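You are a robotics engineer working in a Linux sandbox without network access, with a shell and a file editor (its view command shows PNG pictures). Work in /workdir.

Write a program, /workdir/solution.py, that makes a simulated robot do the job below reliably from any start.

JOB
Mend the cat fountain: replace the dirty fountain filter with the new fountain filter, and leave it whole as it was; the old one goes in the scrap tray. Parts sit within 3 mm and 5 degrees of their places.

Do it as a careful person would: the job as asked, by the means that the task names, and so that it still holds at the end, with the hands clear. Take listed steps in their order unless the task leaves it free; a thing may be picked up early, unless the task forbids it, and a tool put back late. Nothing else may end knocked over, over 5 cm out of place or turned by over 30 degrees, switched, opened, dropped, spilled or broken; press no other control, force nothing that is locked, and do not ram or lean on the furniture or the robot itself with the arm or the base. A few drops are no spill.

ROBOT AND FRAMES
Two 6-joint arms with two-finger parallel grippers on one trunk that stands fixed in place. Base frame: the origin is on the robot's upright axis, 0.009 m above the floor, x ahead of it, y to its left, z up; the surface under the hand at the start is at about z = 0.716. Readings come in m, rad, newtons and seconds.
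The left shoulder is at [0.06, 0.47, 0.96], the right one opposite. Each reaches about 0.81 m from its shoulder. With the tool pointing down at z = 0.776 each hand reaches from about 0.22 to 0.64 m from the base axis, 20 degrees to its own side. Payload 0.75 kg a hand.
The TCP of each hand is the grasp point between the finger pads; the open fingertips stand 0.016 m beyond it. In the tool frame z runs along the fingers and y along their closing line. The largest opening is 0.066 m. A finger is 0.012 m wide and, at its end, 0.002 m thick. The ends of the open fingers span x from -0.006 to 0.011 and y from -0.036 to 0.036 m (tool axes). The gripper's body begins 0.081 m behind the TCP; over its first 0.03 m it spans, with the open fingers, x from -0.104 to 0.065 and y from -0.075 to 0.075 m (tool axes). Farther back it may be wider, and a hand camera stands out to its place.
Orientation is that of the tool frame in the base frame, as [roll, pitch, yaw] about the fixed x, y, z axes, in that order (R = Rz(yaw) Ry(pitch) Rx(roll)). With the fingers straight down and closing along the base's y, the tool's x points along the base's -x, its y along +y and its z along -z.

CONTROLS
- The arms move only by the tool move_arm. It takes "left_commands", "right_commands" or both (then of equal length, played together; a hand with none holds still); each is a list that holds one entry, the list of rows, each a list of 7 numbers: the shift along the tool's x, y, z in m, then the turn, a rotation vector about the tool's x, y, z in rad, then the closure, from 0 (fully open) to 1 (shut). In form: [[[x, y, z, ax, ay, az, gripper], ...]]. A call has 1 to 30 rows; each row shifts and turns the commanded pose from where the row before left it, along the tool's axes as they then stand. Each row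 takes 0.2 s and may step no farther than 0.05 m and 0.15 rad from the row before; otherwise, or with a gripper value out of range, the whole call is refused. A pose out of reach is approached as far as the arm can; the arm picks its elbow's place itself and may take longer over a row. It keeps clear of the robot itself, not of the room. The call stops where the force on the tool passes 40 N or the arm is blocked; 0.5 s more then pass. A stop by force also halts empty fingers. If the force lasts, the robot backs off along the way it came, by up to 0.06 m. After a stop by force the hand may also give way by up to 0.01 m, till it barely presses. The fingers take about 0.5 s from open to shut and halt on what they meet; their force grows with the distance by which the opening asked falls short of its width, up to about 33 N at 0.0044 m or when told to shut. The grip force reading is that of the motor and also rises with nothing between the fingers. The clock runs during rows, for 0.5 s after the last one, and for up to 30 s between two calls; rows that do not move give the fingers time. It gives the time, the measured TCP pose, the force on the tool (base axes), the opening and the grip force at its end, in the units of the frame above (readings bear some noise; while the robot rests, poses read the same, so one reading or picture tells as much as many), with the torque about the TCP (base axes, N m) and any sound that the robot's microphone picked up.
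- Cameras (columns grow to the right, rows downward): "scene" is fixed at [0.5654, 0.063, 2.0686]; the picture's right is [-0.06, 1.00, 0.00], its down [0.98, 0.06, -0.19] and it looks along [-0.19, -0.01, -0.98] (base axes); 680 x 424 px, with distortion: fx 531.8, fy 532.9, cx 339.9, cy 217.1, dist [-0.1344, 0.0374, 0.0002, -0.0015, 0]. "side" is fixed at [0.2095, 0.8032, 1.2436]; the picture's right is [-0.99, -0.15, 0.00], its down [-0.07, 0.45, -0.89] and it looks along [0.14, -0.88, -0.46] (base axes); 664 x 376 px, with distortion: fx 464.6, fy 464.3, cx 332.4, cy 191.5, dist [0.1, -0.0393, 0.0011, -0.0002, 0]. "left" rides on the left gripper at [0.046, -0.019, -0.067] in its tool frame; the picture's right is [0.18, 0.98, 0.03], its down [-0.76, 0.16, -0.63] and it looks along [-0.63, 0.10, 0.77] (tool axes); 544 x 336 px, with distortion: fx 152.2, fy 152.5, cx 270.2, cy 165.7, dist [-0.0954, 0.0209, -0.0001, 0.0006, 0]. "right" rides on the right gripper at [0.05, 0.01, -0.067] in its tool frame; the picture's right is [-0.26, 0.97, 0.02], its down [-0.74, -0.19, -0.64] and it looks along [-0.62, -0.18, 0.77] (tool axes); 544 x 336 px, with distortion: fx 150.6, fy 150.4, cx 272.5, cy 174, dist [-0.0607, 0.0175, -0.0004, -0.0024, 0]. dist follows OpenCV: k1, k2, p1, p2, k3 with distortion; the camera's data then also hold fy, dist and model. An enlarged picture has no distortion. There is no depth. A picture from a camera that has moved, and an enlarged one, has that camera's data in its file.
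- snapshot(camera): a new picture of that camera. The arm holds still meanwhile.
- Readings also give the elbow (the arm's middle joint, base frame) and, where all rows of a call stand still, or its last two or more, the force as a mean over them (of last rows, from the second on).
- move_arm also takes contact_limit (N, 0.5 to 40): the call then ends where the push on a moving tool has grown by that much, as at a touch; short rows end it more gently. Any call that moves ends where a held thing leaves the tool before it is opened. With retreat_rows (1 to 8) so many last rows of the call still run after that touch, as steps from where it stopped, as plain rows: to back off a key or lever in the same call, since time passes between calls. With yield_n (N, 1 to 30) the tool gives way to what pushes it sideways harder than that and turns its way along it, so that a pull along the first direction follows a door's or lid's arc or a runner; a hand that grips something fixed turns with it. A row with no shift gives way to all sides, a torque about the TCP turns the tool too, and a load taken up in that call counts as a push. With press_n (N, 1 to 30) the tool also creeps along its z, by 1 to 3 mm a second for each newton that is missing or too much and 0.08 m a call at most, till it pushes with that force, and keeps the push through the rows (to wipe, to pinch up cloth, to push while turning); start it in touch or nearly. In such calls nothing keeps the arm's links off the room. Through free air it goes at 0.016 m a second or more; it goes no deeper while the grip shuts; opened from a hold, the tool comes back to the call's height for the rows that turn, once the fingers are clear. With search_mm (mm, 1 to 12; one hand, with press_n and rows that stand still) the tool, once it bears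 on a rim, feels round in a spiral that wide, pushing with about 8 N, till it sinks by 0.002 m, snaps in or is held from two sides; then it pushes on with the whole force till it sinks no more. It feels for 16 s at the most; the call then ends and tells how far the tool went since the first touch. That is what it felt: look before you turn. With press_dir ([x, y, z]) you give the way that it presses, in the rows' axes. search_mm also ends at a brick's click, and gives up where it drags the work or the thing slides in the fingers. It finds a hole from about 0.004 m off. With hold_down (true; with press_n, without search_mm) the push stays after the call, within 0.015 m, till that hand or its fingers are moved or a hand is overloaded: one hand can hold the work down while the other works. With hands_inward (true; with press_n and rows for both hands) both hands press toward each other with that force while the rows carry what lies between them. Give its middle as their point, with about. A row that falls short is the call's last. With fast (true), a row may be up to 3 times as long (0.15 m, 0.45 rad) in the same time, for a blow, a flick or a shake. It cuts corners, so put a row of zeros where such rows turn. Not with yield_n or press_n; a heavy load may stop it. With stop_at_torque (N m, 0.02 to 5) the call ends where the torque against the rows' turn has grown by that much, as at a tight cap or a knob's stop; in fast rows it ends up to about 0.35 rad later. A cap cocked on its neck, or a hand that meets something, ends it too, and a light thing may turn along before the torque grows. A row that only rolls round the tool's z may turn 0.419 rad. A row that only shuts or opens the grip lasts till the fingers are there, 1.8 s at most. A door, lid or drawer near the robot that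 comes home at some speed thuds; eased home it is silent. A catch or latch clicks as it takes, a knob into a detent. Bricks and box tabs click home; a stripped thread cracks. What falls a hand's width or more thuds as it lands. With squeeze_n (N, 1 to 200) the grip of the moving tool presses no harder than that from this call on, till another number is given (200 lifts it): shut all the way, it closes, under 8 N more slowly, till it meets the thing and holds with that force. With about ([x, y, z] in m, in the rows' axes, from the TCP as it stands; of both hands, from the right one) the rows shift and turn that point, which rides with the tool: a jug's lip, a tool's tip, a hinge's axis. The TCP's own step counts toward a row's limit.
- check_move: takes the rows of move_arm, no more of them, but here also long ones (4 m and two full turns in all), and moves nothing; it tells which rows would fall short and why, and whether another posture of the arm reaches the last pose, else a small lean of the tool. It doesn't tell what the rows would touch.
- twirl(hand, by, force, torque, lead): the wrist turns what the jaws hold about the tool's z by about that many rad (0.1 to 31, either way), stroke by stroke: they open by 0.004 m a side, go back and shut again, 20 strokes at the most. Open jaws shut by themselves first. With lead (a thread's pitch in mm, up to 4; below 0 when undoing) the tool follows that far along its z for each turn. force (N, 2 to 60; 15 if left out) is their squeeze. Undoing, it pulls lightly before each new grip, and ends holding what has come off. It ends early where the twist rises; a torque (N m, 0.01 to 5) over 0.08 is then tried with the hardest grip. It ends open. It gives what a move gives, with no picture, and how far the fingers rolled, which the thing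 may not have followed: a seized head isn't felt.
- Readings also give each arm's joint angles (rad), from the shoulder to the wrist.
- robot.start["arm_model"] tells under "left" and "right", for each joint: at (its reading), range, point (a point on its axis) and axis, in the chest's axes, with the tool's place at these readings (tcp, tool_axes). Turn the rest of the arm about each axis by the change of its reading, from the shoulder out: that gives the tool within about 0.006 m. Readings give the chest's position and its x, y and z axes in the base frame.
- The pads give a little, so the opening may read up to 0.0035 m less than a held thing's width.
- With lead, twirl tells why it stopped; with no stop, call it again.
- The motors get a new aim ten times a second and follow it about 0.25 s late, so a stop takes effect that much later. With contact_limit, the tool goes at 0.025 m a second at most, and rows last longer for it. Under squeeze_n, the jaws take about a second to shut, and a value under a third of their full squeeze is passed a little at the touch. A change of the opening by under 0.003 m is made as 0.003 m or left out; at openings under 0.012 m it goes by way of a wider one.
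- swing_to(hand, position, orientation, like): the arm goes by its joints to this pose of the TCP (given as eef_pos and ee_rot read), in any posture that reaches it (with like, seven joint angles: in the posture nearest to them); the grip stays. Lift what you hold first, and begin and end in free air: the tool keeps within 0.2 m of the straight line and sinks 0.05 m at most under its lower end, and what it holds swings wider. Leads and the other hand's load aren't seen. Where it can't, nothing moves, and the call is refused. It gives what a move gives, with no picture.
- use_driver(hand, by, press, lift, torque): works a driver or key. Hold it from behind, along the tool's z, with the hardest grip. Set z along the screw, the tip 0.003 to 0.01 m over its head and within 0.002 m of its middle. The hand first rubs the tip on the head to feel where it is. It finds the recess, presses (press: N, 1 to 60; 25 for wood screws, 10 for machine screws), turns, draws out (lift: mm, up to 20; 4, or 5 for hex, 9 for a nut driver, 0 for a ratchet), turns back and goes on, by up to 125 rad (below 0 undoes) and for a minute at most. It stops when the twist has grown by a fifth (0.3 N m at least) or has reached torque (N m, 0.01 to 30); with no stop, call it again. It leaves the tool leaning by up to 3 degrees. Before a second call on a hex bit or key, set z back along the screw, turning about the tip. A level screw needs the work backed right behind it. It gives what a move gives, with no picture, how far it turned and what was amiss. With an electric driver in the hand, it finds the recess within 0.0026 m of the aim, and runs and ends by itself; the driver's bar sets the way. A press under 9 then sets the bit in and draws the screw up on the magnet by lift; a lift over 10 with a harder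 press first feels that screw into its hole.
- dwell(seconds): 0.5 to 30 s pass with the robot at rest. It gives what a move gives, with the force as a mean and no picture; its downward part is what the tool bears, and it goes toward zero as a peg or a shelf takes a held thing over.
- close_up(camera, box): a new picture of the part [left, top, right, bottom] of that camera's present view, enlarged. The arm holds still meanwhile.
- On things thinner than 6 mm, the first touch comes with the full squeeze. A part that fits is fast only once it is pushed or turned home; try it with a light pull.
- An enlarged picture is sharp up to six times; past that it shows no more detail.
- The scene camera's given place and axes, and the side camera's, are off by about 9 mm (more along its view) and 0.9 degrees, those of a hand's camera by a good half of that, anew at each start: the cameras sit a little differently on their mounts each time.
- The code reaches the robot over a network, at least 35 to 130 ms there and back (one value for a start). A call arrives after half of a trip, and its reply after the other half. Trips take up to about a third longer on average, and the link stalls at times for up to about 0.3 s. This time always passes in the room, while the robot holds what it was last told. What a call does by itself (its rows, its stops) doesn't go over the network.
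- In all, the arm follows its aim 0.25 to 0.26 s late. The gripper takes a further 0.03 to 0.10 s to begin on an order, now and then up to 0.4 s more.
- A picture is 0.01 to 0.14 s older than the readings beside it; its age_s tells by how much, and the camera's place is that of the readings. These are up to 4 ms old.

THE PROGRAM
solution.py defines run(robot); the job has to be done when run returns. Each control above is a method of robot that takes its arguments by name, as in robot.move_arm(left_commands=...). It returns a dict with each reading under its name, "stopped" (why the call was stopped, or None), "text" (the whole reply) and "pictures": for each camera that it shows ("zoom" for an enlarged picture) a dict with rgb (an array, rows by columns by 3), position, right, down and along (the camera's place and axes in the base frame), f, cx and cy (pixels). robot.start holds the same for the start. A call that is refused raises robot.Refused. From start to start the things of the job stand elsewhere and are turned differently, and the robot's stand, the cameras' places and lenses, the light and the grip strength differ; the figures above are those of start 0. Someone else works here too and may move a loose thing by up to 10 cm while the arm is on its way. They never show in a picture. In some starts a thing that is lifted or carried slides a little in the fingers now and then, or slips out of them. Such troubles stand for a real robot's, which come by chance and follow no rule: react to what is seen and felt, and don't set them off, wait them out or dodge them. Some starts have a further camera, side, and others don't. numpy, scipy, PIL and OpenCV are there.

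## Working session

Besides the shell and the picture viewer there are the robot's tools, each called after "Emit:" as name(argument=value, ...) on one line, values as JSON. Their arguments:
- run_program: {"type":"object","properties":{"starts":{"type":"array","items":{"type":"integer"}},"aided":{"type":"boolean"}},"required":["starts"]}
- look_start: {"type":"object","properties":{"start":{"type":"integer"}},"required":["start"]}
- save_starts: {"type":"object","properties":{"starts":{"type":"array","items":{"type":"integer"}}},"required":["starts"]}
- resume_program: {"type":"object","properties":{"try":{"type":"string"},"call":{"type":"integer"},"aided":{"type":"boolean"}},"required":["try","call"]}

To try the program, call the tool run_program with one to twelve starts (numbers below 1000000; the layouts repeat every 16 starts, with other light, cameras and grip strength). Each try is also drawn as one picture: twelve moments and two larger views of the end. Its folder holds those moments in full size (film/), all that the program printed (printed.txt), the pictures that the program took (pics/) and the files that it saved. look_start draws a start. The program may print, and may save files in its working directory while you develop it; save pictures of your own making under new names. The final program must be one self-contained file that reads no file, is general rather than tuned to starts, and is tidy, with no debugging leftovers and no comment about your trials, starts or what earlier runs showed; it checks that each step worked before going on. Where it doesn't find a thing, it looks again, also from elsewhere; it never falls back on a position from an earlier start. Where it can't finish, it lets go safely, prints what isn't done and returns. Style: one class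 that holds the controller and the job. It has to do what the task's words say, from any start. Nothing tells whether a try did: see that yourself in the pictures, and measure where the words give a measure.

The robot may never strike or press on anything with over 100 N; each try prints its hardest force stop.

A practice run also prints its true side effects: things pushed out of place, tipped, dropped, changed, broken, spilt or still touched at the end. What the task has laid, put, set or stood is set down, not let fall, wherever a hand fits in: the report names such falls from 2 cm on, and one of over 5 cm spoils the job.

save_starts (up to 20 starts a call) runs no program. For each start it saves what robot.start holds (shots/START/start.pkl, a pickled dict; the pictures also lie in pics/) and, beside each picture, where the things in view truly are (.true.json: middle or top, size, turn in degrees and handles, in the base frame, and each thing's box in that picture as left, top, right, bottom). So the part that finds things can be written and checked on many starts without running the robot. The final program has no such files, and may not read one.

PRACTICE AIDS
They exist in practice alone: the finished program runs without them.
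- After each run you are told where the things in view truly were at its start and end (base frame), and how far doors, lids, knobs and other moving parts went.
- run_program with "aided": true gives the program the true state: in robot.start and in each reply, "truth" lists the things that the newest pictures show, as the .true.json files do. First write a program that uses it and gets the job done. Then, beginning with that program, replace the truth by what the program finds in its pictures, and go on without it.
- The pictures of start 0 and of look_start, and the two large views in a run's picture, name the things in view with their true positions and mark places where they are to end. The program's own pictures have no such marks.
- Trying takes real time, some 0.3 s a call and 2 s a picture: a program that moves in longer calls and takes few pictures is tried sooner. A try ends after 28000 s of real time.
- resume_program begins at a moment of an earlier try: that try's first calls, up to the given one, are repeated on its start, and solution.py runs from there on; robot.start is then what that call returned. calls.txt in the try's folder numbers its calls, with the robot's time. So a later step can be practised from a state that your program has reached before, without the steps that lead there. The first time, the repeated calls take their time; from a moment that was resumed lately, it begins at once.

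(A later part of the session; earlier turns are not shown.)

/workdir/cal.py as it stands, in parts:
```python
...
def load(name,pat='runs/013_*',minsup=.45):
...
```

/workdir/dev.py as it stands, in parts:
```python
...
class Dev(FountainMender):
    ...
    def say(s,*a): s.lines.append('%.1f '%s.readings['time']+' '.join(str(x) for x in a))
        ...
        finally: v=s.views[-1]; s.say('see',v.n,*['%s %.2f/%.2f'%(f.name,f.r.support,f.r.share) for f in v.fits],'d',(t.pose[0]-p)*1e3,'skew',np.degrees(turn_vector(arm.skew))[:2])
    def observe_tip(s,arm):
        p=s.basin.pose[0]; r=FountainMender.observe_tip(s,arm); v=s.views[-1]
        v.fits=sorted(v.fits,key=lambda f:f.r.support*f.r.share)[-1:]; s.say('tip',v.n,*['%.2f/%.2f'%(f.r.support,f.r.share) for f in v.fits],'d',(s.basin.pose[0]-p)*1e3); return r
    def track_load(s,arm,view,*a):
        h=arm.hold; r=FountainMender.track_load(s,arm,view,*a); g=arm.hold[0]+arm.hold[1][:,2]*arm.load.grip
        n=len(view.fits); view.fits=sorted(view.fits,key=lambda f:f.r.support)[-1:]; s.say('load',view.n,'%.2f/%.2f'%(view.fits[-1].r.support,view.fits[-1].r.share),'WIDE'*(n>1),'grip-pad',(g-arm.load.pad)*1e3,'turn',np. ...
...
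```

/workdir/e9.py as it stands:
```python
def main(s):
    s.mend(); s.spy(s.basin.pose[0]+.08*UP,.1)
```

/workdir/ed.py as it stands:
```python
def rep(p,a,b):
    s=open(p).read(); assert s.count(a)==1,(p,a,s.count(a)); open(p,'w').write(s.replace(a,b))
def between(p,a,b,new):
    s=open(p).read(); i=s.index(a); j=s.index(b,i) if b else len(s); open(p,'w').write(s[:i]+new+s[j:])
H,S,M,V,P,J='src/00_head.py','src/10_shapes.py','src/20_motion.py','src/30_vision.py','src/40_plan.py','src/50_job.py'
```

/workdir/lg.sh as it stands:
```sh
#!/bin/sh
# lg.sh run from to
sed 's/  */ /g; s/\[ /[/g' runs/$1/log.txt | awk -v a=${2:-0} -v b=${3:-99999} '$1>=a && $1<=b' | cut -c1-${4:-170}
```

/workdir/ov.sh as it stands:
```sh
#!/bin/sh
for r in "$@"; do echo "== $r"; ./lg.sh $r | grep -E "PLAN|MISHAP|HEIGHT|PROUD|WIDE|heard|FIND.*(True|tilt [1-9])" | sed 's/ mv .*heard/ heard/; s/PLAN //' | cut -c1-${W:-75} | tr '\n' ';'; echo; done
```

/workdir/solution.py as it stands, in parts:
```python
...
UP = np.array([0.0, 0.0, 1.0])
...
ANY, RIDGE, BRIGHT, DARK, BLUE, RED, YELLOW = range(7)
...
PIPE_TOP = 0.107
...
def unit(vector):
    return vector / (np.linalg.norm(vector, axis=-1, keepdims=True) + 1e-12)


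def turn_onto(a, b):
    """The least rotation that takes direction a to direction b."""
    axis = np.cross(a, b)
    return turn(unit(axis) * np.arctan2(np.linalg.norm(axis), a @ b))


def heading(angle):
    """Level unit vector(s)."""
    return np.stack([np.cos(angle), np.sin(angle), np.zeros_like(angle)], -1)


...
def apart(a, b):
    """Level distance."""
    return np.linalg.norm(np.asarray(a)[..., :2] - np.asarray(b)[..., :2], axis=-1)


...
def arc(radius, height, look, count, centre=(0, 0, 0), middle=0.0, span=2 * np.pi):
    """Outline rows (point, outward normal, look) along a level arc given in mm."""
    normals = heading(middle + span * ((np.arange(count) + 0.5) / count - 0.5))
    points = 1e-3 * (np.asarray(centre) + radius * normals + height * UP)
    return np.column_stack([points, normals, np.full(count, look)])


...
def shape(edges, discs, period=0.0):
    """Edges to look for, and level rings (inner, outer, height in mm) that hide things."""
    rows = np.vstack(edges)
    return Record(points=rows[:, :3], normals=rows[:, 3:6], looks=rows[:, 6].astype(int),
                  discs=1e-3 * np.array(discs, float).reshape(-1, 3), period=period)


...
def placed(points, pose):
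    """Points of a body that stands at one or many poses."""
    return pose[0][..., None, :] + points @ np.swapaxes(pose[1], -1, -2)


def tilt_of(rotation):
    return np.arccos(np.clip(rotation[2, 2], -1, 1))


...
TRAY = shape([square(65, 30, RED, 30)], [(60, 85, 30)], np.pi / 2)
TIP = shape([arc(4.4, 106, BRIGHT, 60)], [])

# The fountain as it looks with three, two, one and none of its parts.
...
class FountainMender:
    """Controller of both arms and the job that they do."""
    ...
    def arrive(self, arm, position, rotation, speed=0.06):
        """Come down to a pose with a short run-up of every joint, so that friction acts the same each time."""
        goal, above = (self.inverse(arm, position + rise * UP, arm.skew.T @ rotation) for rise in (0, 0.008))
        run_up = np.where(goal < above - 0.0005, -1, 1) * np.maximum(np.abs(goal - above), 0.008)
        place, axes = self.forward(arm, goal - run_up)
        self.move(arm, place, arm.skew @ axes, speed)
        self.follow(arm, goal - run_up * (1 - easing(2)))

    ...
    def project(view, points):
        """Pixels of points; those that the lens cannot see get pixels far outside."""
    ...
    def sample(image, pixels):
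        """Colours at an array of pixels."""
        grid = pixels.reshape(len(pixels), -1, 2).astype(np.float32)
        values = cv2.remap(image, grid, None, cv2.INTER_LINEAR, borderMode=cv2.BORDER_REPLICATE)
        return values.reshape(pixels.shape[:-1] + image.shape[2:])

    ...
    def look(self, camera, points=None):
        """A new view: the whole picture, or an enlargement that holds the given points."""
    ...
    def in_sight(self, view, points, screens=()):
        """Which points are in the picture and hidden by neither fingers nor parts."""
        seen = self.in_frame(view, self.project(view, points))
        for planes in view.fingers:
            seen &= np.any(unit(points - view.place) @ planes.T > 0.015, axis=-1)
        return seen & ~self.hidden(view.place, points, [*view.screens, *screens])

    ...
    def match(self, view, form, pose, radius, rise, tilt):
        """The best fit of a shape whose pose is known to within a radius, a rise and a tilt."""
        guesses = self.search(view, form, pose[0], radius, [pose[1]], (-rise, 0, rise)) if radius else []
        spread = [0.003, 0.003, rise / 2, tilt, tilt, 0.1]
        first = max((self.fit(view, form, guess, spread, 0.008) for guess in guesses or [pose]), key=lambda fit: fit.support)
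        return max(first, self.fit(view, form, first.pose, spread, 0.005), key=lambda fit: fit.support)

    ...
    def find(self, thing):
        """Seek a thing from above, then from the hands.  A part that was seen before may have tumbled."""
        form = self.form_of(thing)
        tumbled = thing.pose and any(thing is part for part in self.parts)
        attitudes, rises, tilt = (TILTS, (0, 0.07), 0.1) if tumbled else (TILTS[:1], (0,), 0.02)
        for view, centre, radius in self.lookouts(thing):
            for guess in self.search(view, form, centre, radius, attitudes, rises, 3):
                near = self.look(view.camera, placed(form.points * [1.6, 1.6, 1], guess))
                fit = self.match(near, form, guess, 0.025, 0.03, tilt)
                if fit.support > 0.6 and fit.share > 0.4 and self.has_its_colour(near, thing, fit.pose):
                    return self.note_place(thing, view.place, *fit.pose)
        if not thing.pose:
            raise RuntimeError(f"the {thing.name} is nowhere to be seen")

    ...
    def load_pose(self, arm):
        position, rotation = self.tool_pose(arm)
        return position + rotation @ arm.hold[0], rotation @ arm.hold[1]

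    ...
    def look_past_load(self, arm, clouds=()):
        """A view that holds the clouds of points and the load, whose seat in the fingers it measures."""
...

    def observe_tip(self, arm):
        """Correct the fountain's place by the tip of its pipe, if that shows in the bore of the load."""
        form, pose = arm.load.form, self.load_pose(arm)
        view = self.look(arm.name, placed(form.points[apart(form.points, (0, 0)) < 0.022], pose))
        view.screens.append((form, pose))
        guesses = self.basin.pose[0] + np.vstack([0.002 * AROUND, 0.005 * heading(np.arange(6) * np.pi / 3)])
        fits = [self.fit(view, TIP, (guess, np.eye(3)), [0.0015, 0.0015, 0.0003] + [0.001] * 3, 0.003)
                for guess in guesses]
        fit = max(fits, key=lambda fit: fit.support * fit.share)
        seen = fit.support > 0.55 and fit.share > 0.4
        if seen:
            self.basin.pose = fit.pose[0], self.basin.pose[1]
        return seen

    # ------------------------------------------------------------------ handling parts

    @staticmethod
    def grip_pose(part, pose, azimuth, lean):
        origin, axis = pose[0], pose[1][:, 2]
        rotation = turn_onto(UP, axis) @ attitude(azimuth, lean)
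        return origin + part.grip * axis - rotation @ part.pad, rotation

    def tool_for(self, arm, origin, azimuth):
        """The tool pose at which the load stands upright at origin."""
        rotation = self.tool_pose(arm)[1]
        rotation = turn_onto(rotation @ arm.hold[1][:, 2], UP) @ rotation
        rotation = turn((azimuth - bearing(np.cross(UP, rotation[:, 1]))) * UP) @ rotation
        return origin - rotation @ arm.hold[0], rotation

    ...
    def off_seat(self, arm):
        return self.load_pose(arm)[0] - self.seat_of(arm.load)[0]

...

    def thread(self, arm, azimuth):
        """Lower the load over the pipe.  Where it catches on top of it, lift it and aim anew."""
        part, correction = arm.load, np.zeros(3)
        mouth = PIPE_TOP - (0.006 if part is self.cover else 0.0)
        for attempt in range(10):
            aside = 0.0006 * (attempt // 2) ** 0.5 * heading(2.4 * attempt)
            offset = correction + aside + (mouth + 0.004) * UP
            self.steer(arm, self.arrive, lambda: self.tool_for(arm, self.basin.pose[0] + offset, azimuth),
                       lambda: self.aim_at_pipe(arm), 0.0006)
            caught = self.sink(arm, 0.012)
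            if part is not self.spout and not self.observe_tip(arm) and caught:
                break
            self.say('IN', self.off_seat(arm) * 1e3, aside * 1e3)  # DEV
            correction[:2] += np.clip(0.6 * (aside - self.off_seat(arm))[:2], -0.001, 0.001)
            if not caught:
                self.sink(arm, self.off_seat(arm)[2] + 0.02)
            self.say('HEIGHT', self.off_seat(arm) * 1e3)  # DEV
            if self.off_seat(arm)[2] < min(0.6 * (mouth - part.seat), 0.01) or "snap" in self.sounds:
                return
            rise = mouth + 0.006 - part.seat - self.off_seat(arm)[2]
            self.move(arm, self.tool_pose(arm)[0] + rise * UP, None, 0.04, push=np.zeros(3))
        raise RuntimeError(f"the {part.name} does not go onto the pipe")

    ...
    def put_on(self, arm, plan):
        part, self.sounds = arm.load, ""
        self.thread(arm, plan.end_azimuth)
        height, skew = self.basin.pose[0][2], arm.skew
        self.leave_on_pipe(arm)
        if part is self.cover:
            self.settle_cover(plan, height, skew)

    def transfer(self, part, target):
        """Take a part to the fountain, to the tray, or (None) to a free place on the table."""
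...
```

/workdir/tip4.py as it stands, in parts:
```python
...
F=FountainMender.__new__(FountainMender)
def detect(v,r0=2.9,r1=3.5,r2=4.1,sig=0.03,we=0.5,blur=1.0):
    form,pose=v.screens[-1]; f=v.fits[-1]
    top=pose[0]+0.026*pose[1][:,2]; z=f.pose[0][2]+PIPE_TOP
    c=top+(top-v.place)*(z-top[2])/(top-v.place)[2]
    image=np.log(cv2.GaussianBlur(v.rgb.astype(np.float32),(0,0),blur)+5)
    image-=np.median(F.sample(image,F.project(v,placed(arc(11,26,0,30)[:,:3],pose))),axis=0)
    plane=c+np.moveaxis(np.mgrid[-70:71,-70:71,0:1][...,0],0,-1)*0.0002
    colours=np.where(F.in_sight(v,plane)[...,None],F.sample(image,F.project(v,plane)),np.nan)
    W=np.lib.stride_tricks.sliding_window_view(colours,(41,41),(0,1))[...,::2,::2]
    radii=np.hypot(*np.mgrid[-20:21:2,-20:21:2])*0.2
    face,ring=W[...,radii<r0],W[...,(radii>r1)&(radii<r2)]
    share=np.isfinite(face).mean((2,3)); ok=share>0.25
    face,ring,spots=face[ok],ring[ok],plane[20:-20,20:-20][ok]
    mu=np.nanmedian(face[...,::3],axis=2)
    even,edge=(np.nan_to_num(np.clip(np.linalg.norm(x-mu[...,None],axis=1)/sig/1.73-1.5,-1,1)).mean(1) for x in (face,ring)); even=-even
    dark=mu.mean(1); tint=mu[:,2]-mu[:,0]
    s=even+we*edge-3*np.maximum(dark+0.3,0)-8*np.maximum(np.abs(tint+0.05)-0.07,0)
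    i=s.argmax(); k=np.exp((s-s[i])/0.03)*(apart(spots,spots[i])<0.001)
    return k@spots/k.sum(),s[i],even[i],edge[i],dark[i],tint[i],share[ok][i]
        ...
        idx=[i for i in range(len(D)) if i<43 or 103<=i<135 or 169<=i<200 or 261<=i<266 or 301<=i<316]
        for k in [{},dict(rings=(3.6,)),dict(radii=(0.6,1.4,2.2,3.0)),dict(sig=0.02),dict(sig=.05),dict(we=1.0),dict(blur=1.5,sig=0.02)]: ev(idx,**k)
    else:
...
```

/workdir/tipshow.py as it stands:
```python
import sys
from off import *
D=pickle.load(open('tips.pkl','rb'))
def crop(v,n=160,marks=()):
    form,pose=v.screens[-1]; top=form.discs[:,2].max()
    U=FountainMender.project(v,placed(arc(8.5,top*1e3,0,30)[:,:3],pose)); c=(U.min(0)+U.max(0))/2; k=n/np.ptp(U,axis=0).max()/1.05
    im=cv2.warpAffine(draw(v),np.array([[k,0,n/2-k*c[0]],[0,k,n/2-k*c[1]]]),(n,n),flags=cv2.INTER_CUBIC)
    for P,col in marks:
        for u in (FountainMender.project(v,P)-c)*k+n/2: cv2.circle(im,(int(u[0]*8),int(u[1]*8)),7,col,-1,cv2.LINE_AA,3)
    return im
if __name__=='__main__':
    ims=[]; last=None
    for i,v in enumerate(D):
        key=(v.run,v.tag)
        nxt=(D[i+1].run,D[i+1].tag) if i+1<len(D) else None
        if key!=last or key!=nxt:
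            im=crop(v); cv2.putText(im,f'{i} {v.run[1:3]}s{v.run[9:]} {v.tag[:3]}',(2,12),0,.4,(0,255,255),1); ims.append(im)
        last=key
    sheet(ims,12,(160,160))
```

View /workdir/v/a.png

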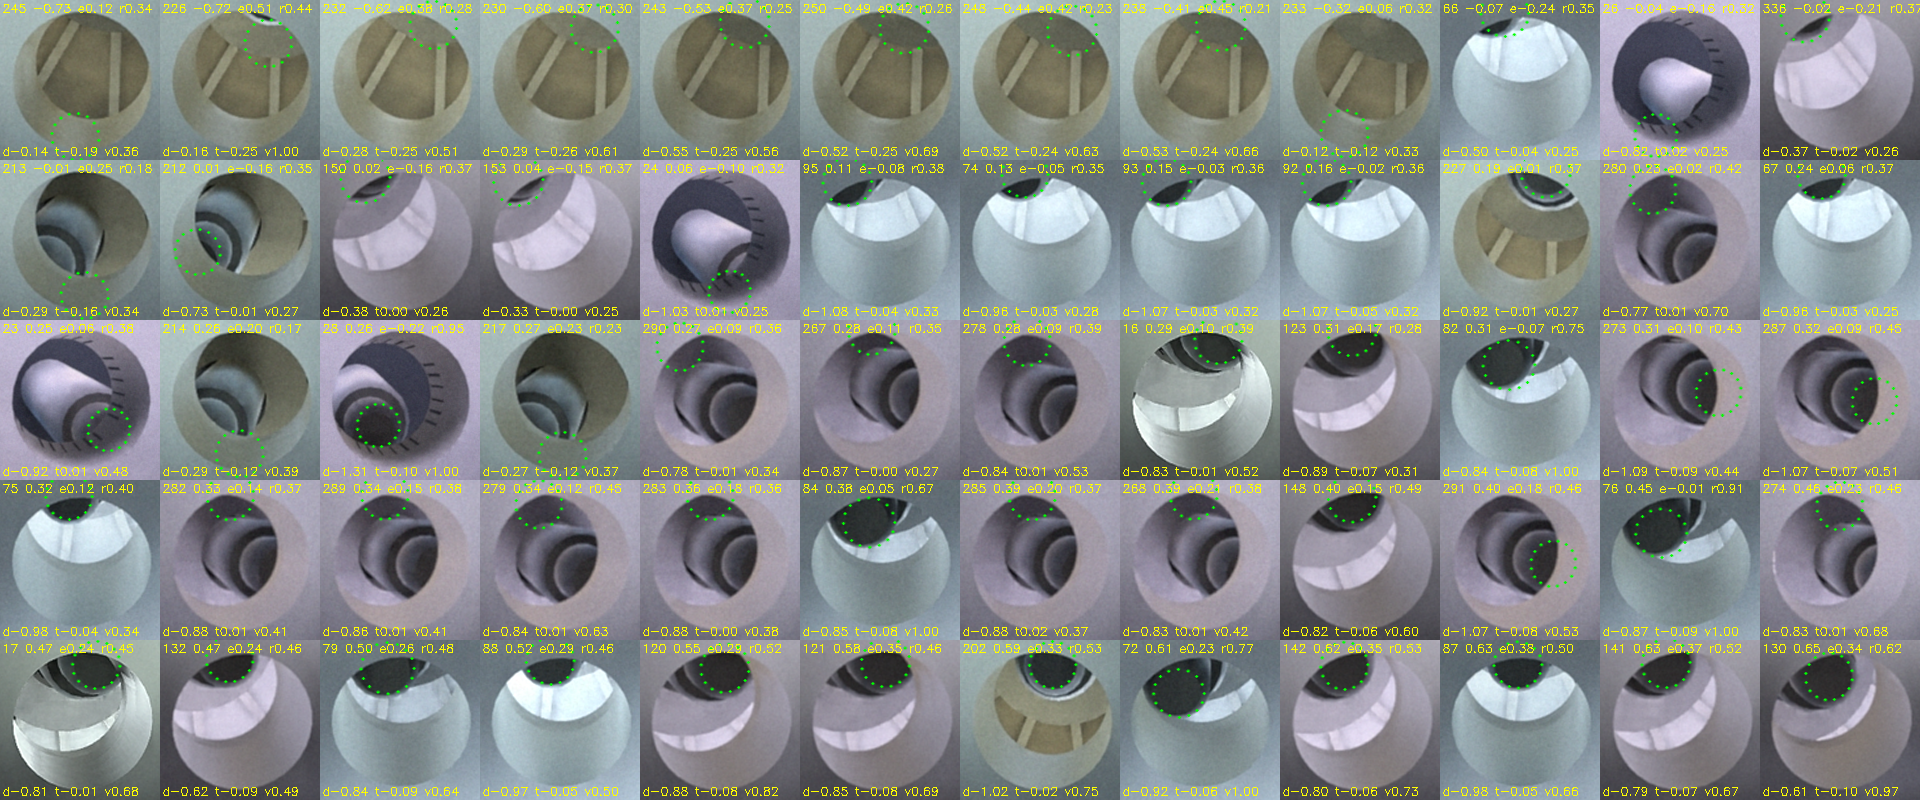

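```bash
cd /workdir && python3 - <<'EOF'
from ed import *
rep('tip4.py',"sig=0.03,we","sig=2.2,we")
rep('tip4.py',"""    image=np.log(cv2.GaussianBlur(v.rgb.astype(np.float32),(0,0),blur)+5)
    image-=np.median(""","""    image=cv2.GaussianBlur(v.rgb.astype(np.float32),(0,0),blur)
    hub=np.median(""")
rep('tip4.py',"    dark=mu.mean(1);","    mu=np.log((mu+5)/(hub+5)); dark=mu.mean(1);")
rep('tip4.py',"[{},dict(rings=(3.6,)),dict(radii=(0.6,1.4,2.2,3.0)),dict(sig=0.02),dict(sig=.05),dict(we=1.0),dict(blur=1.5,sig=0.02)]","[{},dict(sig=1.5),dict(sig=3),dict(r0=3.1),dict(we=.25),dict(blur=1.5,sig=1.5)]")
EOF
(python3 -u tip4.py ev > tip_ev.txt &) ; time python3 tip4.py "44:164:2"; sleep 40; cat tip_ev.txt
```

```text
{} 175 [0.22 0.37 0.57 0.77 3.24] [-0.7   0.33  0.93  1.31]
{} 87 [0.24 0.34 0.53 0.81 3.24] [0.54 0.84 1.17 1.31]
{'sig': 1.5} 77 [0.24 0.4  0.55 0.8  1.33] [0.37 0.62 0.99 1.17]
{'sig': 3} 90 [0.2  0.33 0.5  0.69 1.28] [0.67 1.   1.25 1.36]
{'r0': 3.1} 86 [0.23 0.32 0.52 0.81 1.24] [0.51 0.77 1.15 1.29]
{'we': 0.25} 80 [0.23 0.35 0.54 0.7  1.52] [0.41 0.66 0.98 1.1 ]
real	0m40.555s
user	0m37.692s
sys	0m2.172s
```

View /workdir/v/a.png

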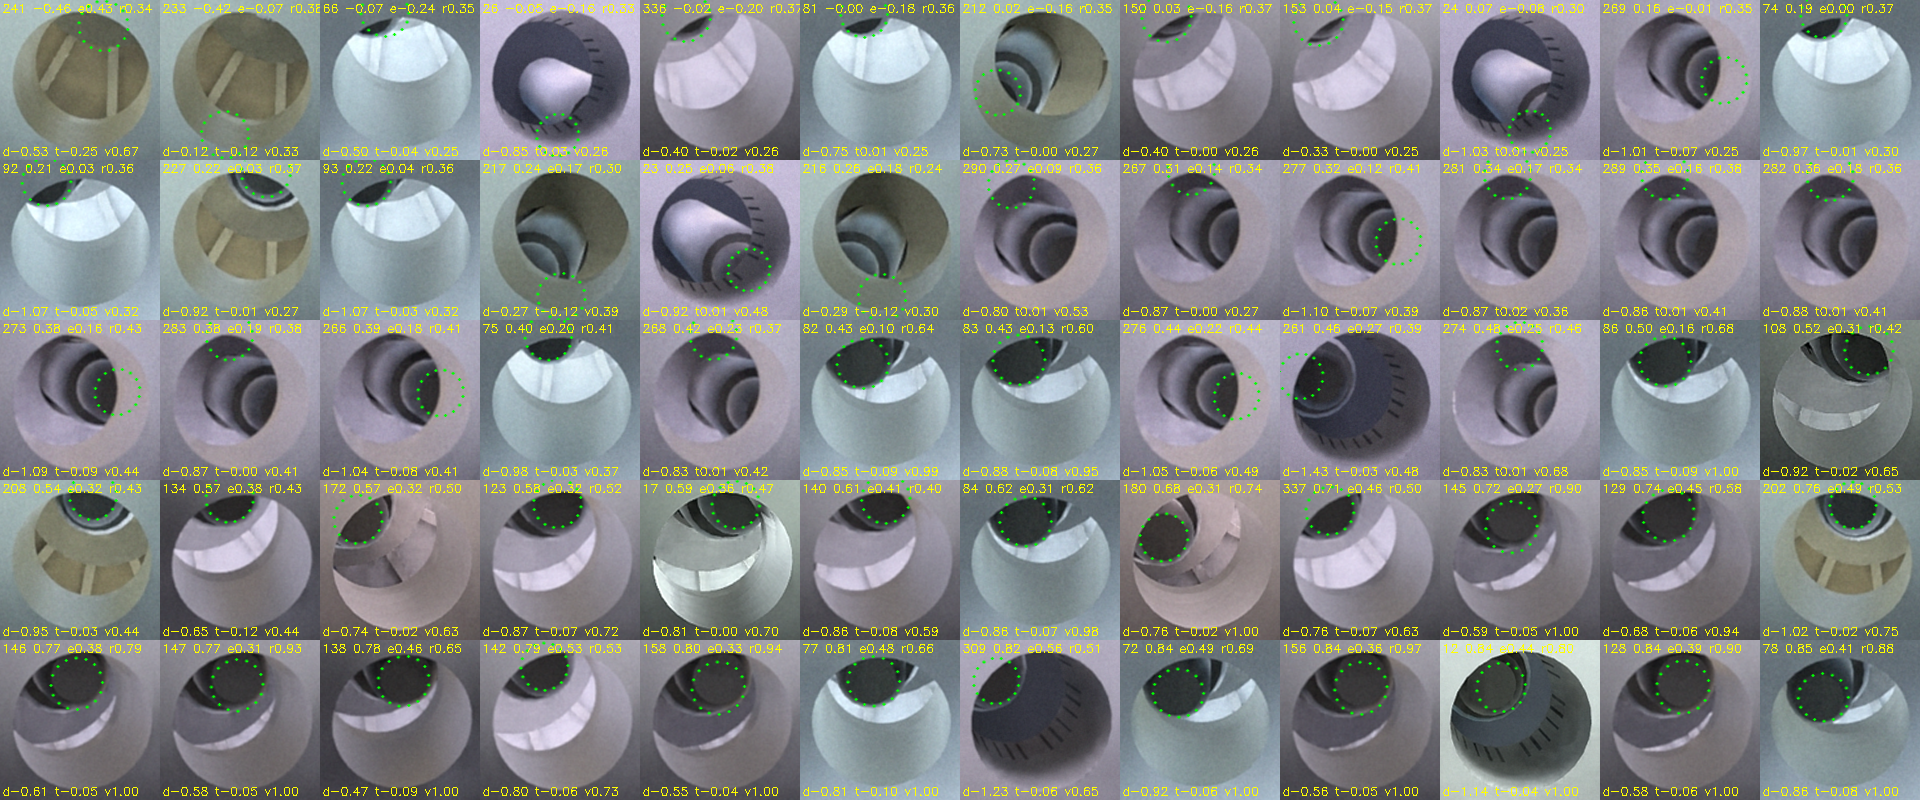

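```bash
cd /workdir && python3 - <<'EOF'
from ed import *
rep(S,"TIP = shape([arc(4.4, 106, BRIGHT, 60)], [])\n","")
open(V,'a').write('''
    def dark_disc(self, view, centre, white):
        """Place and likelihood of the pipe's tip near centre: an even disc, dark grey beside the points white."""
        image = cv2.GaussianBlur(view.rgb, (0, 0), 1)
        plane = centre + 0.0002 * np.moveaxis(np.mgrid[-70:71, -70:71, 0:1][..., 0], 0, -1)
        colours = np.where(self.in_sight(view, plane)[..., None], self.sample(image, self.project(view, plane)), np.nan)
        windows = np.lib.stride_tricks.sliding_window_view(colours, (41, 41), (0, 1))[..., ::2, ::2]
        radii = 0.0002 * np.hypot(*np.mgrid[-20:21:2, -20:21:2])
        faces, rims = windows[..., radii < 0.003], windows[..., np.abs(radii - 0.0038) < 0.0003]
        shown = np.isfinite(faces).mean((2, 3)) > 0.25
        if not shown.any():
            return centre, 0.0
        faces, rims, places = faces[shown], rims[shown], plane[20:-20, 20:-20][shown]
        colour = np.nanmedian(faces[..., ::3], axis=2)
        face, rim = (np.nan_to_num(np.clip(np.linalg.norm(zone - colour[..., None], axis=1) / 4.3 - 1.5, -1, 1)).mean(1)
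                     for zone in (faces, rims))
        red, green, blue = np.log((colour + 5) / (np.median(self.sample(image, self.project(view, white)), axis=0) + 5)).T
        scores = 0.5 * rim - face - 3 * np.maximum(green + 0.3, 0) - 8 * np.maximum(np.abs(red - blue - 0.05) - 0.07, 0)
        weights = np.exp((scores - scores.max()) / 0.03) * (apart(places, places[scores.argmax()]) < 0.001)
        return weights @ places / weights.sum(), scores.max()
''')
between(J,"    def observe_tip","    # ------------------------------------------------------------------ handling",'''    def observe_tip(self, arm):
        """Correct the fountain's place by the tip of its pipe, if that shows in the bore of the load."""
        pose = self.load_pose(arm)
        hub = placed(arc(12, 26, ANY, 30)[:, :3], pose)
        view = self.look(arm.name, hub)
        view.screens.append((arm.load.form, pose))
        ray = hub.mean(0) - view.place
        centre = view.place + ray * (self.basin.pose[0][2] + PIPE_TOP - view.place[2]) / ray[2]
        tip, likelihood = self.dark_disc(view, centre, hub)
        view.tip = tip, likelihood  # DEV
        if likelihood > 0.55:
            self.basin.pose = tip - PIPE_TOP * UP, self.basin.pose[1]
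        return likelihood > 0.55

''')
rep(J,'''    def thread(self, arm, azimuth):''','''    def seek_tip(self, arm, height, azimuth):
        """The cover hides the whole fountain: move it about until the pipe shows in its bore."""
        for count in range(12):
            aside = 0.004 * count ** 0.5 * heading(2.4 * count)
            self.arrive(arm, *self.tool_for(arm, self.basin.pose[0] + aside + height * UP, azimuth))
            self.look_past_load(arm)
            if self.observe_tip(arm):
                return
        raise RuntimeError("the pipe is not seen through the cover")

    def thread(self, arm, azimuth):''')
rep(J,'''        for attempt in range(10):
''','''        if part is self.cover:
            self.seek_tip(arm, mouth + 0.006, azimuth)
        for attempt in range(10):
''')
rep(J,'''                fit = self.match(near, form, guess, 0.025, 0.03, tilt)
''','''                axis, ray = guess[1][:, 2], unit(view.place - guess[0])
                axes = [UP, axis, 2 * (axis @ ray) * ray - axis] if tumbled else [UP]  # a ring looks alike at two tilts
                fit = max((self.match(near, form, (guess[0], turn_onto(axis, other) @ guess[1]), 0.025, 0.03, tilt)
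                           for other in axes), key=lambda fit: fit.support - 0.1 * tilt_of(fit.pose[1]))
''')
between('dev.py',"    def observe_tip","    def track_load",'''    def observe_tip(s,arm):
        p=s.basin.pose[0]; r=FountainMender.observe_tip(s,arm); v=s.views[-1]
        s.say('tip',v.n,'%.2f'%v.tip[1],'d',(s.basin.pose[0]-p)[:2]*1e3,'off',s.off_seat(arm)*1e3); return r
''')
EOF
cat src/*.py dev.py e9.py > solution.py; python3 -c "import solution"
```

```text
(no output)
```

Emit:
run_program(starts=[0,5,12,14,15,4], aided=true)

```text
start 0: the program ran to its end; ended at 427 s after 343 calls; force stops 0; side effects: none; picture: runs/020_start0/film.png
truly, at the start (base frame, m): cat fountain basin middle [0.408, 0.036, 0.77], turned -103.0 degrees; new fountain filter middle [0.35, 0.242, 0.73], turned 140.0 degrees; fountain cover middle [0.408, 0.036, 0.798], turned -103.0 degrees; flower spout middle [0.408, 0.036, 0.828], turned -103.0 degrees; scrap top [0.475, -0.134, 0.72], turned -85.0 degrees; scrap tray middle [0.475, -0.134, 0.731], turned -85.0 degrees; leaflet middle [0.645, 0.035, 0.812], turned -95.0 degrees
truly, at the end (base frame, m): cat fountain basin middle [0.41, 0.034, 0.77], turned -104.0 degrees; new fountain filter middle [0.41, 0.033, 0.77], turned 133.0 degrees; fountain cover middle [0.41, 0.035, 0.798], turned -83.0 degrees; flower spout middle [0.41, 0.034, 0.828], turned -102.0 degrees; dirty fountain filter middle [0.466, -0.132, 0.734], turned -119.0 degrees; scrap top [0.474, -0.133, 0.72], turned -85.0 degrees
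The fountain is mended.

start 5: the program ran to its end; ended at 368 s after 285 calls; force stops 0; side effects: none; picture: runs/020_start5/film.png
truly, at the start (base frame, m): cat fountain basin middle [0.355, -0.015, 0.774], turned -110.0 degrees; new fountain filter middle [0.372, 0.199, 0.734], turned 22.0 degrees; fountain cover middle [0.355, -0.015, 0.802], turned -110.0 degrees; flower spout middle [0.355, -0.015, 0.832], turned -110.0 degrees; scrap top [0.408, -0.198, 0.724], turned -107.0 degrees; leaflet middle [0.596, 0.077, 0.816], turned -89.0 degrees; scrap tray middle [0.408, -0.198, 0.735], turned -107.0 degrees
truly, at the end (base frame, m): cat fountain basin middle [0.357, -0.016, 0.774], turned -110.0 degrees; new fountain filter middle [0.357, -0.017, 0.774], turned -1.0 degrees; fountain cover middle [0.356, -0.016, 0.802], turned -109.0 degrees; flower spout middle [0.357, -0.016, 0.832], turned -109.0 degrees; dirty fountain filter middle [0.401, -0.204, 0.738], turned -86.0 degrees; scrap top [0.408, -0.198, 0.724], turned -107.0 degrees; nose cone middle [0.496, 0.442, 0.73], turned -120.0 degrees
The fountain is mended.

start 12: the program ran to its end; ended at 357 s after 310 calls; force stops 0; side effects: cf old is still touched; picture: runs/020_start12/film.png
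truly, at the start (base frame, m): cat fountain basin middle [0.327, 0.027, 0.778], turned -32.0 degrees; new fountain filter middle [0.471, 0.17, 0.738], turned -75.0 degrees; fountain cover middle [0.327, 0.027, 0.807], turned -32.0 degrees; flower spout middle [0.327, 0.027, 0.836], turned -32.0 degrees; scrap top [0.574, 0.0, 0.728], turned -37.0 degrees; leaflet middle [0.654, 0.248, 0.82], turned -35.0 degrees; scrap tray middle [0.574, 0.0, 0.739], turned -37.0 degrees
truly, at the end (base frame, m): cat fountain basin middle [0.363, 0.089, 0.778], turned -36.0 degrees; new fountain filter middle [0.471, 0.17, 0.738], turned -75.0 degrees; fountain cover middle [0.36, 0.351, 0.737], turned 6.0 degrees; flower spout middle [0.275, 0.2, 0.74], turned -25.0 degrees; dirty fountain filter middle [0.265, -0.517, 1.066], turned 173.0 degrees; scrap top [0.574, 0.0, 0.728], turned -37.0 degrees; nose cone middle [0.14, 0.506, 0.734], turned -26.0 degrees; brass thumb nut middle [0.26, 0.75, 0.732], turned 9.0 degrees
Mishap: the right hand does not get to its place.
Mishap: the right hand does not get to its place.
Mishap: the right hand does not get to its place.
Mishap: the scrap tray is not seen as it should be.
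Mishap: the right hand does not get to its place.
Mishap: the right hand does not get to its place.
Not done: put the dirty filter in the tray, put in the new filter, put the cover back, put the spout back.

start 14: the program ran to its end; ended at 537 s after 413 calls; force stops 1, the hardest at 40 N; side effects: none; picture: runs/020_start14/film.png
truly, at the start (base frame, m): cat fountain basin middle [0.468, -0.108, 0.784], turned -78.0 degrees; new fountain filter middle [0.364, 0.129, 0.744], turned 24.0 degrees; fountain cover middle [0.468, -0.108, 0.813], turned -78.0 degrees; flower spout middle [0.468, -0.108, 0.842], turned -78.0 degrees; scrap top [0.387, -0.267, 0.735], turned -95.0 degrees; scrap tray middle [0.387, -0.267, 0.746], turned -95.0 degrees
truly, at the end (base frame, m): cat fountain basin middle [0.479, -0.009, 0.784], turned -83.0 degrees; new fountain filter middle [0.479, -0.01, 0.784], turned -19.0 degrees; fountain cover middle [0.479, -0.009, 0.813], turned -88.0 degrees; flower spout middle [0.479, -0.009, 0.842], turned -82.0 degrees; dirty fountain filter middle [0.386, -0.267, 0.748], turned -66.0 degrees; scrap top [0.387, -0.267, 0.735], turned -95.0 degrees; scrap tray middle [0.387, -0.267, 0.746], turned -95.0 degrees
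Mishap: stopped in row 3 (left hand): the force on the tool passed its limit at 40 N (the readings are from after the stop); the commanded pose is now the measured one.
Mishap: the cover slipped out of the fingers.
Mishap: the cover is not seen as it should be.
The fountain is mended.

start 15: the program ran to its end; ended at 349 s after 282 calls; force stops 0; side effects: none; picture: runs/020_start15/film.png
truly, at the start (base frame, m): cat fountain basin middle [0.404, 0.126, 0.783], turned -91.0 degrees; new fountain filter middle [0.389, 0.338, 0.743], turned 47.0 degrees; fountain cover middle [0.404, 0.126, 0.812], turned -91.0 degrees; flower spout middle [0.404, 0.126, 0.841], turned -91.0 degrees; scrap top [0.504, -0.116, 0.733], turned -64.0 degrees; scrap tray middle [0.504, -0.116, 0.744], turned -64.0 degrees; leaflet middle [0.71, 0.152, 0.825], turned -76.0 degrees
truly, at the end (base frame, m): cat fountain basin middle [0.404, 0.126, 0.783], turned -91.0 degrees; new fountain filter middle [0.403, 0.126, 0.783], turned 27.0 degrees; fountain cover middle [0.403, 0.126, 0.812], turned -92.0 degrees; flower spout middle [0.404, 0.126, 0.841], turned -90.0 degrees; dirty fountain filter middle [0.501, -0.11, 0.747], turned -141.0 degrees; scrap top [0.504, -0.116, 0.733], turned -64.0 degrees; nose cone middle [0.537, 0.556, 0.739], turned -74.0 degrees; three-vaned rotor middle [0.49, 0.72, 0.745], turned -25.0 degrees
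The fountain is mended.

start 4: the program ran to its end; ended at 429 s after 326 calls; force stops 0; side effects: none; picture: runs/020_start4/film.png
truly, at the start (base frame, m): cat fountain basin middle [0.424, -0.008, 0.777], turned -78.0 degrees; new fountain filter middle [0.289, 0.197, 0.737], turned 36.0 degrees; fountain cover middle [0.424, -0.008, 0.805], turned -78.0 degrees; flower spout middle [0.424, -0.008, 0.835], turned -78.0 degrees; scrap top [0.508, -0.181, 0.727], turned -87.0 degrees; scrap tray middle [0.508, -0.181, 0.738], turned -87.0 degrees
truly, at the end (base frame, m): cat fountain basin middle [0.424, -0.008, 0.777], turned -78.0 degrees; new fountain filter middle [0.425, -0.007, 0.777], turned 45.0 degrees; fountain cover middle [0.424, -0.008, 0.805], turned -78.0 degrees; flower spout middle [0.424, -0.008, 0.835], turned -79.0 degrees; dirty fountain filter middle [0.505, -0.178, 0.741], turned -92.0 degrees; scrap top [0.508, -0.181, 0.727], turned -87.0 degrees; nose cone middle [0.424, 0.52, 0.733], turned -106.0 degrees; three-vaned rotor middle [0.45, 0.655, 0.739], turned -64.0 degrees
The fountain is mended.
```

```bash
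cd /workdir; ./ov.sh 020_start12 020_start14; ./lg.sh 020_start12 100 190 140 | head -60
```

```text
== 020_start12
10.1 flower spout left cost 4.3 [24. -138.7 -129.8] [280. 210. 720.1];19.5 flower spout left cost 4.4 [24. -139.1 -131.5] [275. 200. 726.9];47.6 heard: pop;83.1 cover left cost 4.9 [24. -139.1 -101.3] [355. 355. 726.9];117.8 dirty filter right cost 8.7 [38. 101.7 52.3] [567.7 -8.3 730.9];151.6 MISHAP the right hand does not get to its place;163.7 FIND dirty filter views 38 39 0.86 [325.9 26.3 762.1] tilt 0 True;163.7 dirty filter right cost 8.7 [38. 101.8 52.3] [567.8 -8.3 730.9];195.7 MISHAP the right hand does not get to its place;208.1 FIND dirty filter views 62 63 0.85 [330.1 41.1 762.6] tilt 0 True;208.1 dirty filter right cost 8.8 [38. 102.2 52.3] [567.8 -8.3 730.9];242.0 MISHAP the right hand does not get to its place;254.2 FIND dirty filter views 87 88 0.86 [350.9 62.6 762.8] tilt 0 True;254.2 dirty filter right cost 6.7 [32. 41.4 22.9] [555.5 -9.1 758.1];268.2 MISHAP the scrap tray is not seen as it should be;277.6 FIND dirty filter views 103 105 0.85 [350.9 62.5 762.8] tilt 0 True;277.6 dirty filter right cost 6.7 [32. 41.4 22.9] [555.6 -9.1 758. ];306.5 MISHAP the right hand does not get to its place;317.2 FIND dirty filter views 128 129 0.83 [353.9 73.8 762.8] tilt 0 True;317.2 dirty filter right cost 6.7 [32. 41.7 22.9] [555.6 -9. 758. ];346.6 MISHAP the right hand does not get to its place;
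== 020_start14
11.1 flower spout right cost 5.2 [24. 100.6 116.5] [275. -145. 727.7];21.8 flower spout right cost 5.4 [24. 102. 77.4] [555. -315. 729.8];53.6 heard: pop;88.2 cover left cost 8.6 [38. -64.7 -72.7] [430. 315. 729.8];139.1 dirty filter right cost 4.1 [24. 121.4 132.5] [388.3 -260.5 733.8];187.9 new filter right cost 7.0 [32. 53.3 1.8] [466.8 -106.4 767.6];247.0 HEIGHT [1.4 0.4 -0.2];250.9 cover left cost 7.2 [38. -72.9 -66.2] [470. -105. 799.5];294.6 MISHAP stopped in row 3 (left hand): the force on the tool passed its;296.3 cover left cost 4.1 [38. -64.7 -73.4] [430. 310. 729.8];329.0 cover left cost 5.0 [24. -72.4 -65.8] [478.9 -5.6 798.8];358.2 MISHAP the cover slipped out of the fingers;372.1 cover left cost 5.0 [24. -72.2 -66.1] [478.8 -5.8 798.8];394.9 MISHAP the cover is not seen as it should be;407.1 cover left cost 5.1 [24. -72. -65.9] [479. -5.8 798.8];461.9 HEIGHT [1.1 -0.8 1.9];465.8 PROUD 4.1;465.8 flower spout right cost 5.5 [24. 78.9 99.6] [478.5 -11.4 822.9];516.0 HEIGHT [-0.2 0.9 0.2];520.1 heard: snap stops so far: 1, the hardest at 40 N;
100.5 mv l by [26.3 330.4 5.3] err [1.6 0.3 1.4] 0.3 F [15.7 -2. -5.8] w 38.6 
100.5 load 26 0.96/0.67 grip-pad [0.5 0.2 -0.3] turn [-0. -0. -0.]
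102.4 mv l by [-1.6 -0.3 -78.4] err [1.5 1.1 -2.4] 0.6 F [2.8 2.1 5.4] w 38.3 
102.4 load 27 0.92/0.67 grip-pad [0.5 0.2 -0.3] turn [0. -0. 0.]
103.6 mv l by [2.1 1.1 -2.5] err [0.2 -0.5 -1.2] 0.3 F [2.3 -1.3 5.8] w 38.3 
113.9 LANDED [-1.7 -1.2 -2.1]
114.8 mv l by [0. 0. -1.] err [-0.1 0. 1. ] 0.4 F [-9. 1.4 13.2] w 38.3 [0. 0. 0.] 
116.0 jaws l w 65.8 0.0 moved [-0.2 -0.3 -0.1] F [-7.4 0.7 11.6] 
117.8 mv l by [0. 0. 40.] err [2.5 0. 1.1] 0.5 F [-1.3 -0.4 -11.2] w 66.1 
117.8 see 28 COVER 0.99/0.84 COVER 0.25/0.84 COVER 0.99/0.84 d [8.7 -3.1 0.5] skew [-0.2 -1. ]
117.8 PLAN dirty filter right cost 8.7 [38. 101.7 52.3] [567.7 -8.3 730.9]
119.9 mv l by [0. 0. 110.3] err [0.2 1.1 0.2] 0.3 F [0.7 -1.5 -10.5] w 66.1 
126.5 travel l err [0.6 1.1 -1.8] q [-0.2 -0.5 2. 0. 1.7 -1.4] 
127.7 jaws r w 66.1 0.0 moved [0.1 -0.4 -0.3] F [-5.2 3. -6.9] 
137.7 travel r err [-2.8 0.6 -2.5] q [0.7 0.8 0.9 0.2 0.7 2.8] 
137.7 see 29 TRAY 0.94/1.00 TRAY 0.95/1.00 TRAY 0.95/1.00 d [6.7 11.1 -15.7] skew [-0.6 -1.6]
141.1 travel r err [-0.1 -1.1 -1.7] q [0.9 0.5 1.5 0.7 0.8 1.8] 
141.1 see 30 FILLED 0.78/0.90 FILLED 0.77/0.90 FILLED 0.77/0.90 d [-4.3 3.5 -12.8] skew [0.4 -2.6]
143.8 mv r by [-4.2 4.6 -90.7] err [-0.6 2.6 2.1] 0.3 F [-7. -10.6 4.9] w 66.1 
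143.8 see 31 FILLED 0.80/0.80 FILLED 0.79/0.81 FILLED 0.80/0.80 d [-2.6 1.6 0.4] skew [1. -2.3]
145.5 mv r by [-2. -1. -31.7] err [0.7 2.5 8.2] 1.0 F [0.5 -3.6 11.6] w 65.8 
145.5 see 32 FILLED 0.72/0.62 FILLED 0.73/0.62 d [0.3 1.2 0.2] skew [1.2 -2.6]
146.6 mv r by [-0.4 -1.3 -8. ] err [0.7 1.8 8. ] 0.6 F [-11.6 -18. 13.4] w 65.8 
146.6 see 33 FILLED 0.73/0.62 FILLED 0.74/0.62 d [0. -0.1 -0.1] skew [1.2 -2.6]
147.8 mv r by [-0.7 -1.9 -8.1] err [1.1 2.9 7.6] 0.9 F [-5.3 -10. 16.2] w 65.8 
147.8 see 34 FILLED 0.74/0.61 FILLED 0.74/0.61 d [0.2 0.2 -0.4] skew [1.2 -2.7]
149.0 mv r by [-0.9 -2.7 -8. ] err [1.2 3. 7.9] 1.0 F [-11. -14.6 17.4] w 65.8 
149.0 see 35 FILLED 0.73/0.62 FILLED 0.74/0.62 d [0.3 0.3 -0. ] skew [1.1 -2.7]
150.1 mv r by [-0.9 -2.7 -7.9] err [1. 2.8 8. ] 0.7 F [-9.6 -15.6 18.9] w 65.8 
150.1 see 36 FILLED 0.75/0.62 FILLED 0.76/0.62 d [0.1 0.1 0.1] skew [1.3 -2.7]
151.6 mv r by [-0.9 -2.7 -7.9] err [0.9 2.7 7.9] 0.9 F [-4.6 -7. 19.8] w 65.8 
151.6 see 37 FILLED 0.74/0.62 FILLED 0.74/0.62 d [0.1 -0.1 0. ] skew [1.2 -2.7]
151.6 MISHAP the right hand does not get to its place
152.8 jaws l w 66.1 0.0 moved [0. 0. 0.] F [-7.7 -3. -8.5] 
153.8 jaws r w 65.8 0.1 moved [0. 0. 0.] F [-6.8 -8.4 19.1] 
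155.6 mv r by [0. 0. 114.3] err [-1.4 -2. -6.3] 1.0 F [-1.7 -0.9 -8.9] w 66.1 
163.7 travel r err [-2.2 -0.7 -1.9] q [-0.2 -0.5 2. -0. 1.7 -1.4] 
163.7 FIND dirty filter views 38 39 0.86 [325.9 26.3 762.1] tilt 0 True
163.7 FIND fountain views 40 41 0.80 [325.7 26.3 726.9] tilt 0 False
163.7 FIND scrap tray views 42 43 0.95 [567.8 -8.3 726.9] tilt 0 False
163.7 FIND flower spout views 44 45 1.00 [274.5 192.1 750.4] tilt 0 False
163.7 FIND cover views 46 47 0.90 [365.5 347.4 726.9] tilt 0 False
163.7 FIND new filter views 48 49 0.93 [472.8 163.6 726.9] tilt 0 False
163.7 PLAN dirty filter right cost 8.7 [38. 101.8 52.3] [567.8 -8.3 730.9]
171.2 jaws r w 66.1 0.1 moved [-0.3 -0.3 -0.1] F [11.1 -0.2 5.4] 
181.2 travel r err [-1.1 -1. -15.9] q [0.7 0.9 0.9 0.2 0.7 2.8] 
181.2 see 53 TRAY 0.92/1.00 TRAY 0.92/1.00 TRAY 0.92/1.00 d [7. 12.9 -15.4] skew [0. -1.7]
182.4 mv r by [0. 0. 15.9] err [-0.5 -0.4 -3.7] 0.3 F [-1.5 -2.1 -8.4] w 66.1 
185.7 travel r err [-0.6 -0.2 -9. ] q [0.9 0.5 1.5 0.7 0.8 1.8] 
185.7 see 54 FILLED 0.81/0.90 FILLED 0.81/0.90 FILLED 0.81/0.90 d [-1.9 4.3 -14. ] skew [0.8 -3.1]
188.3 mv r by [-1.3 4.5 -83.9] err [1. -0.2 -6.3] 0.4 F [-9.2 -11.8 5.7] w 66.1 
188.3 see 55 FILLED 0.79/0.71 FILLED 0.81/0.71 FILLED 0.81/0.71 d [-2.9 0.3 0.9] skew [0.9 -2.7]
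189.7 mv r by [-3.9 0.5 -22.8] err [2.5 0.7 7.7] 0.7 F [1.9 -3.6 18.1] w 65.5 
189.7 see 56 FILLED 0.73/0.59 FILLED 0.71/0.59 d [0.1 2.3 -0.1] skew [1.3 -2.8]
```

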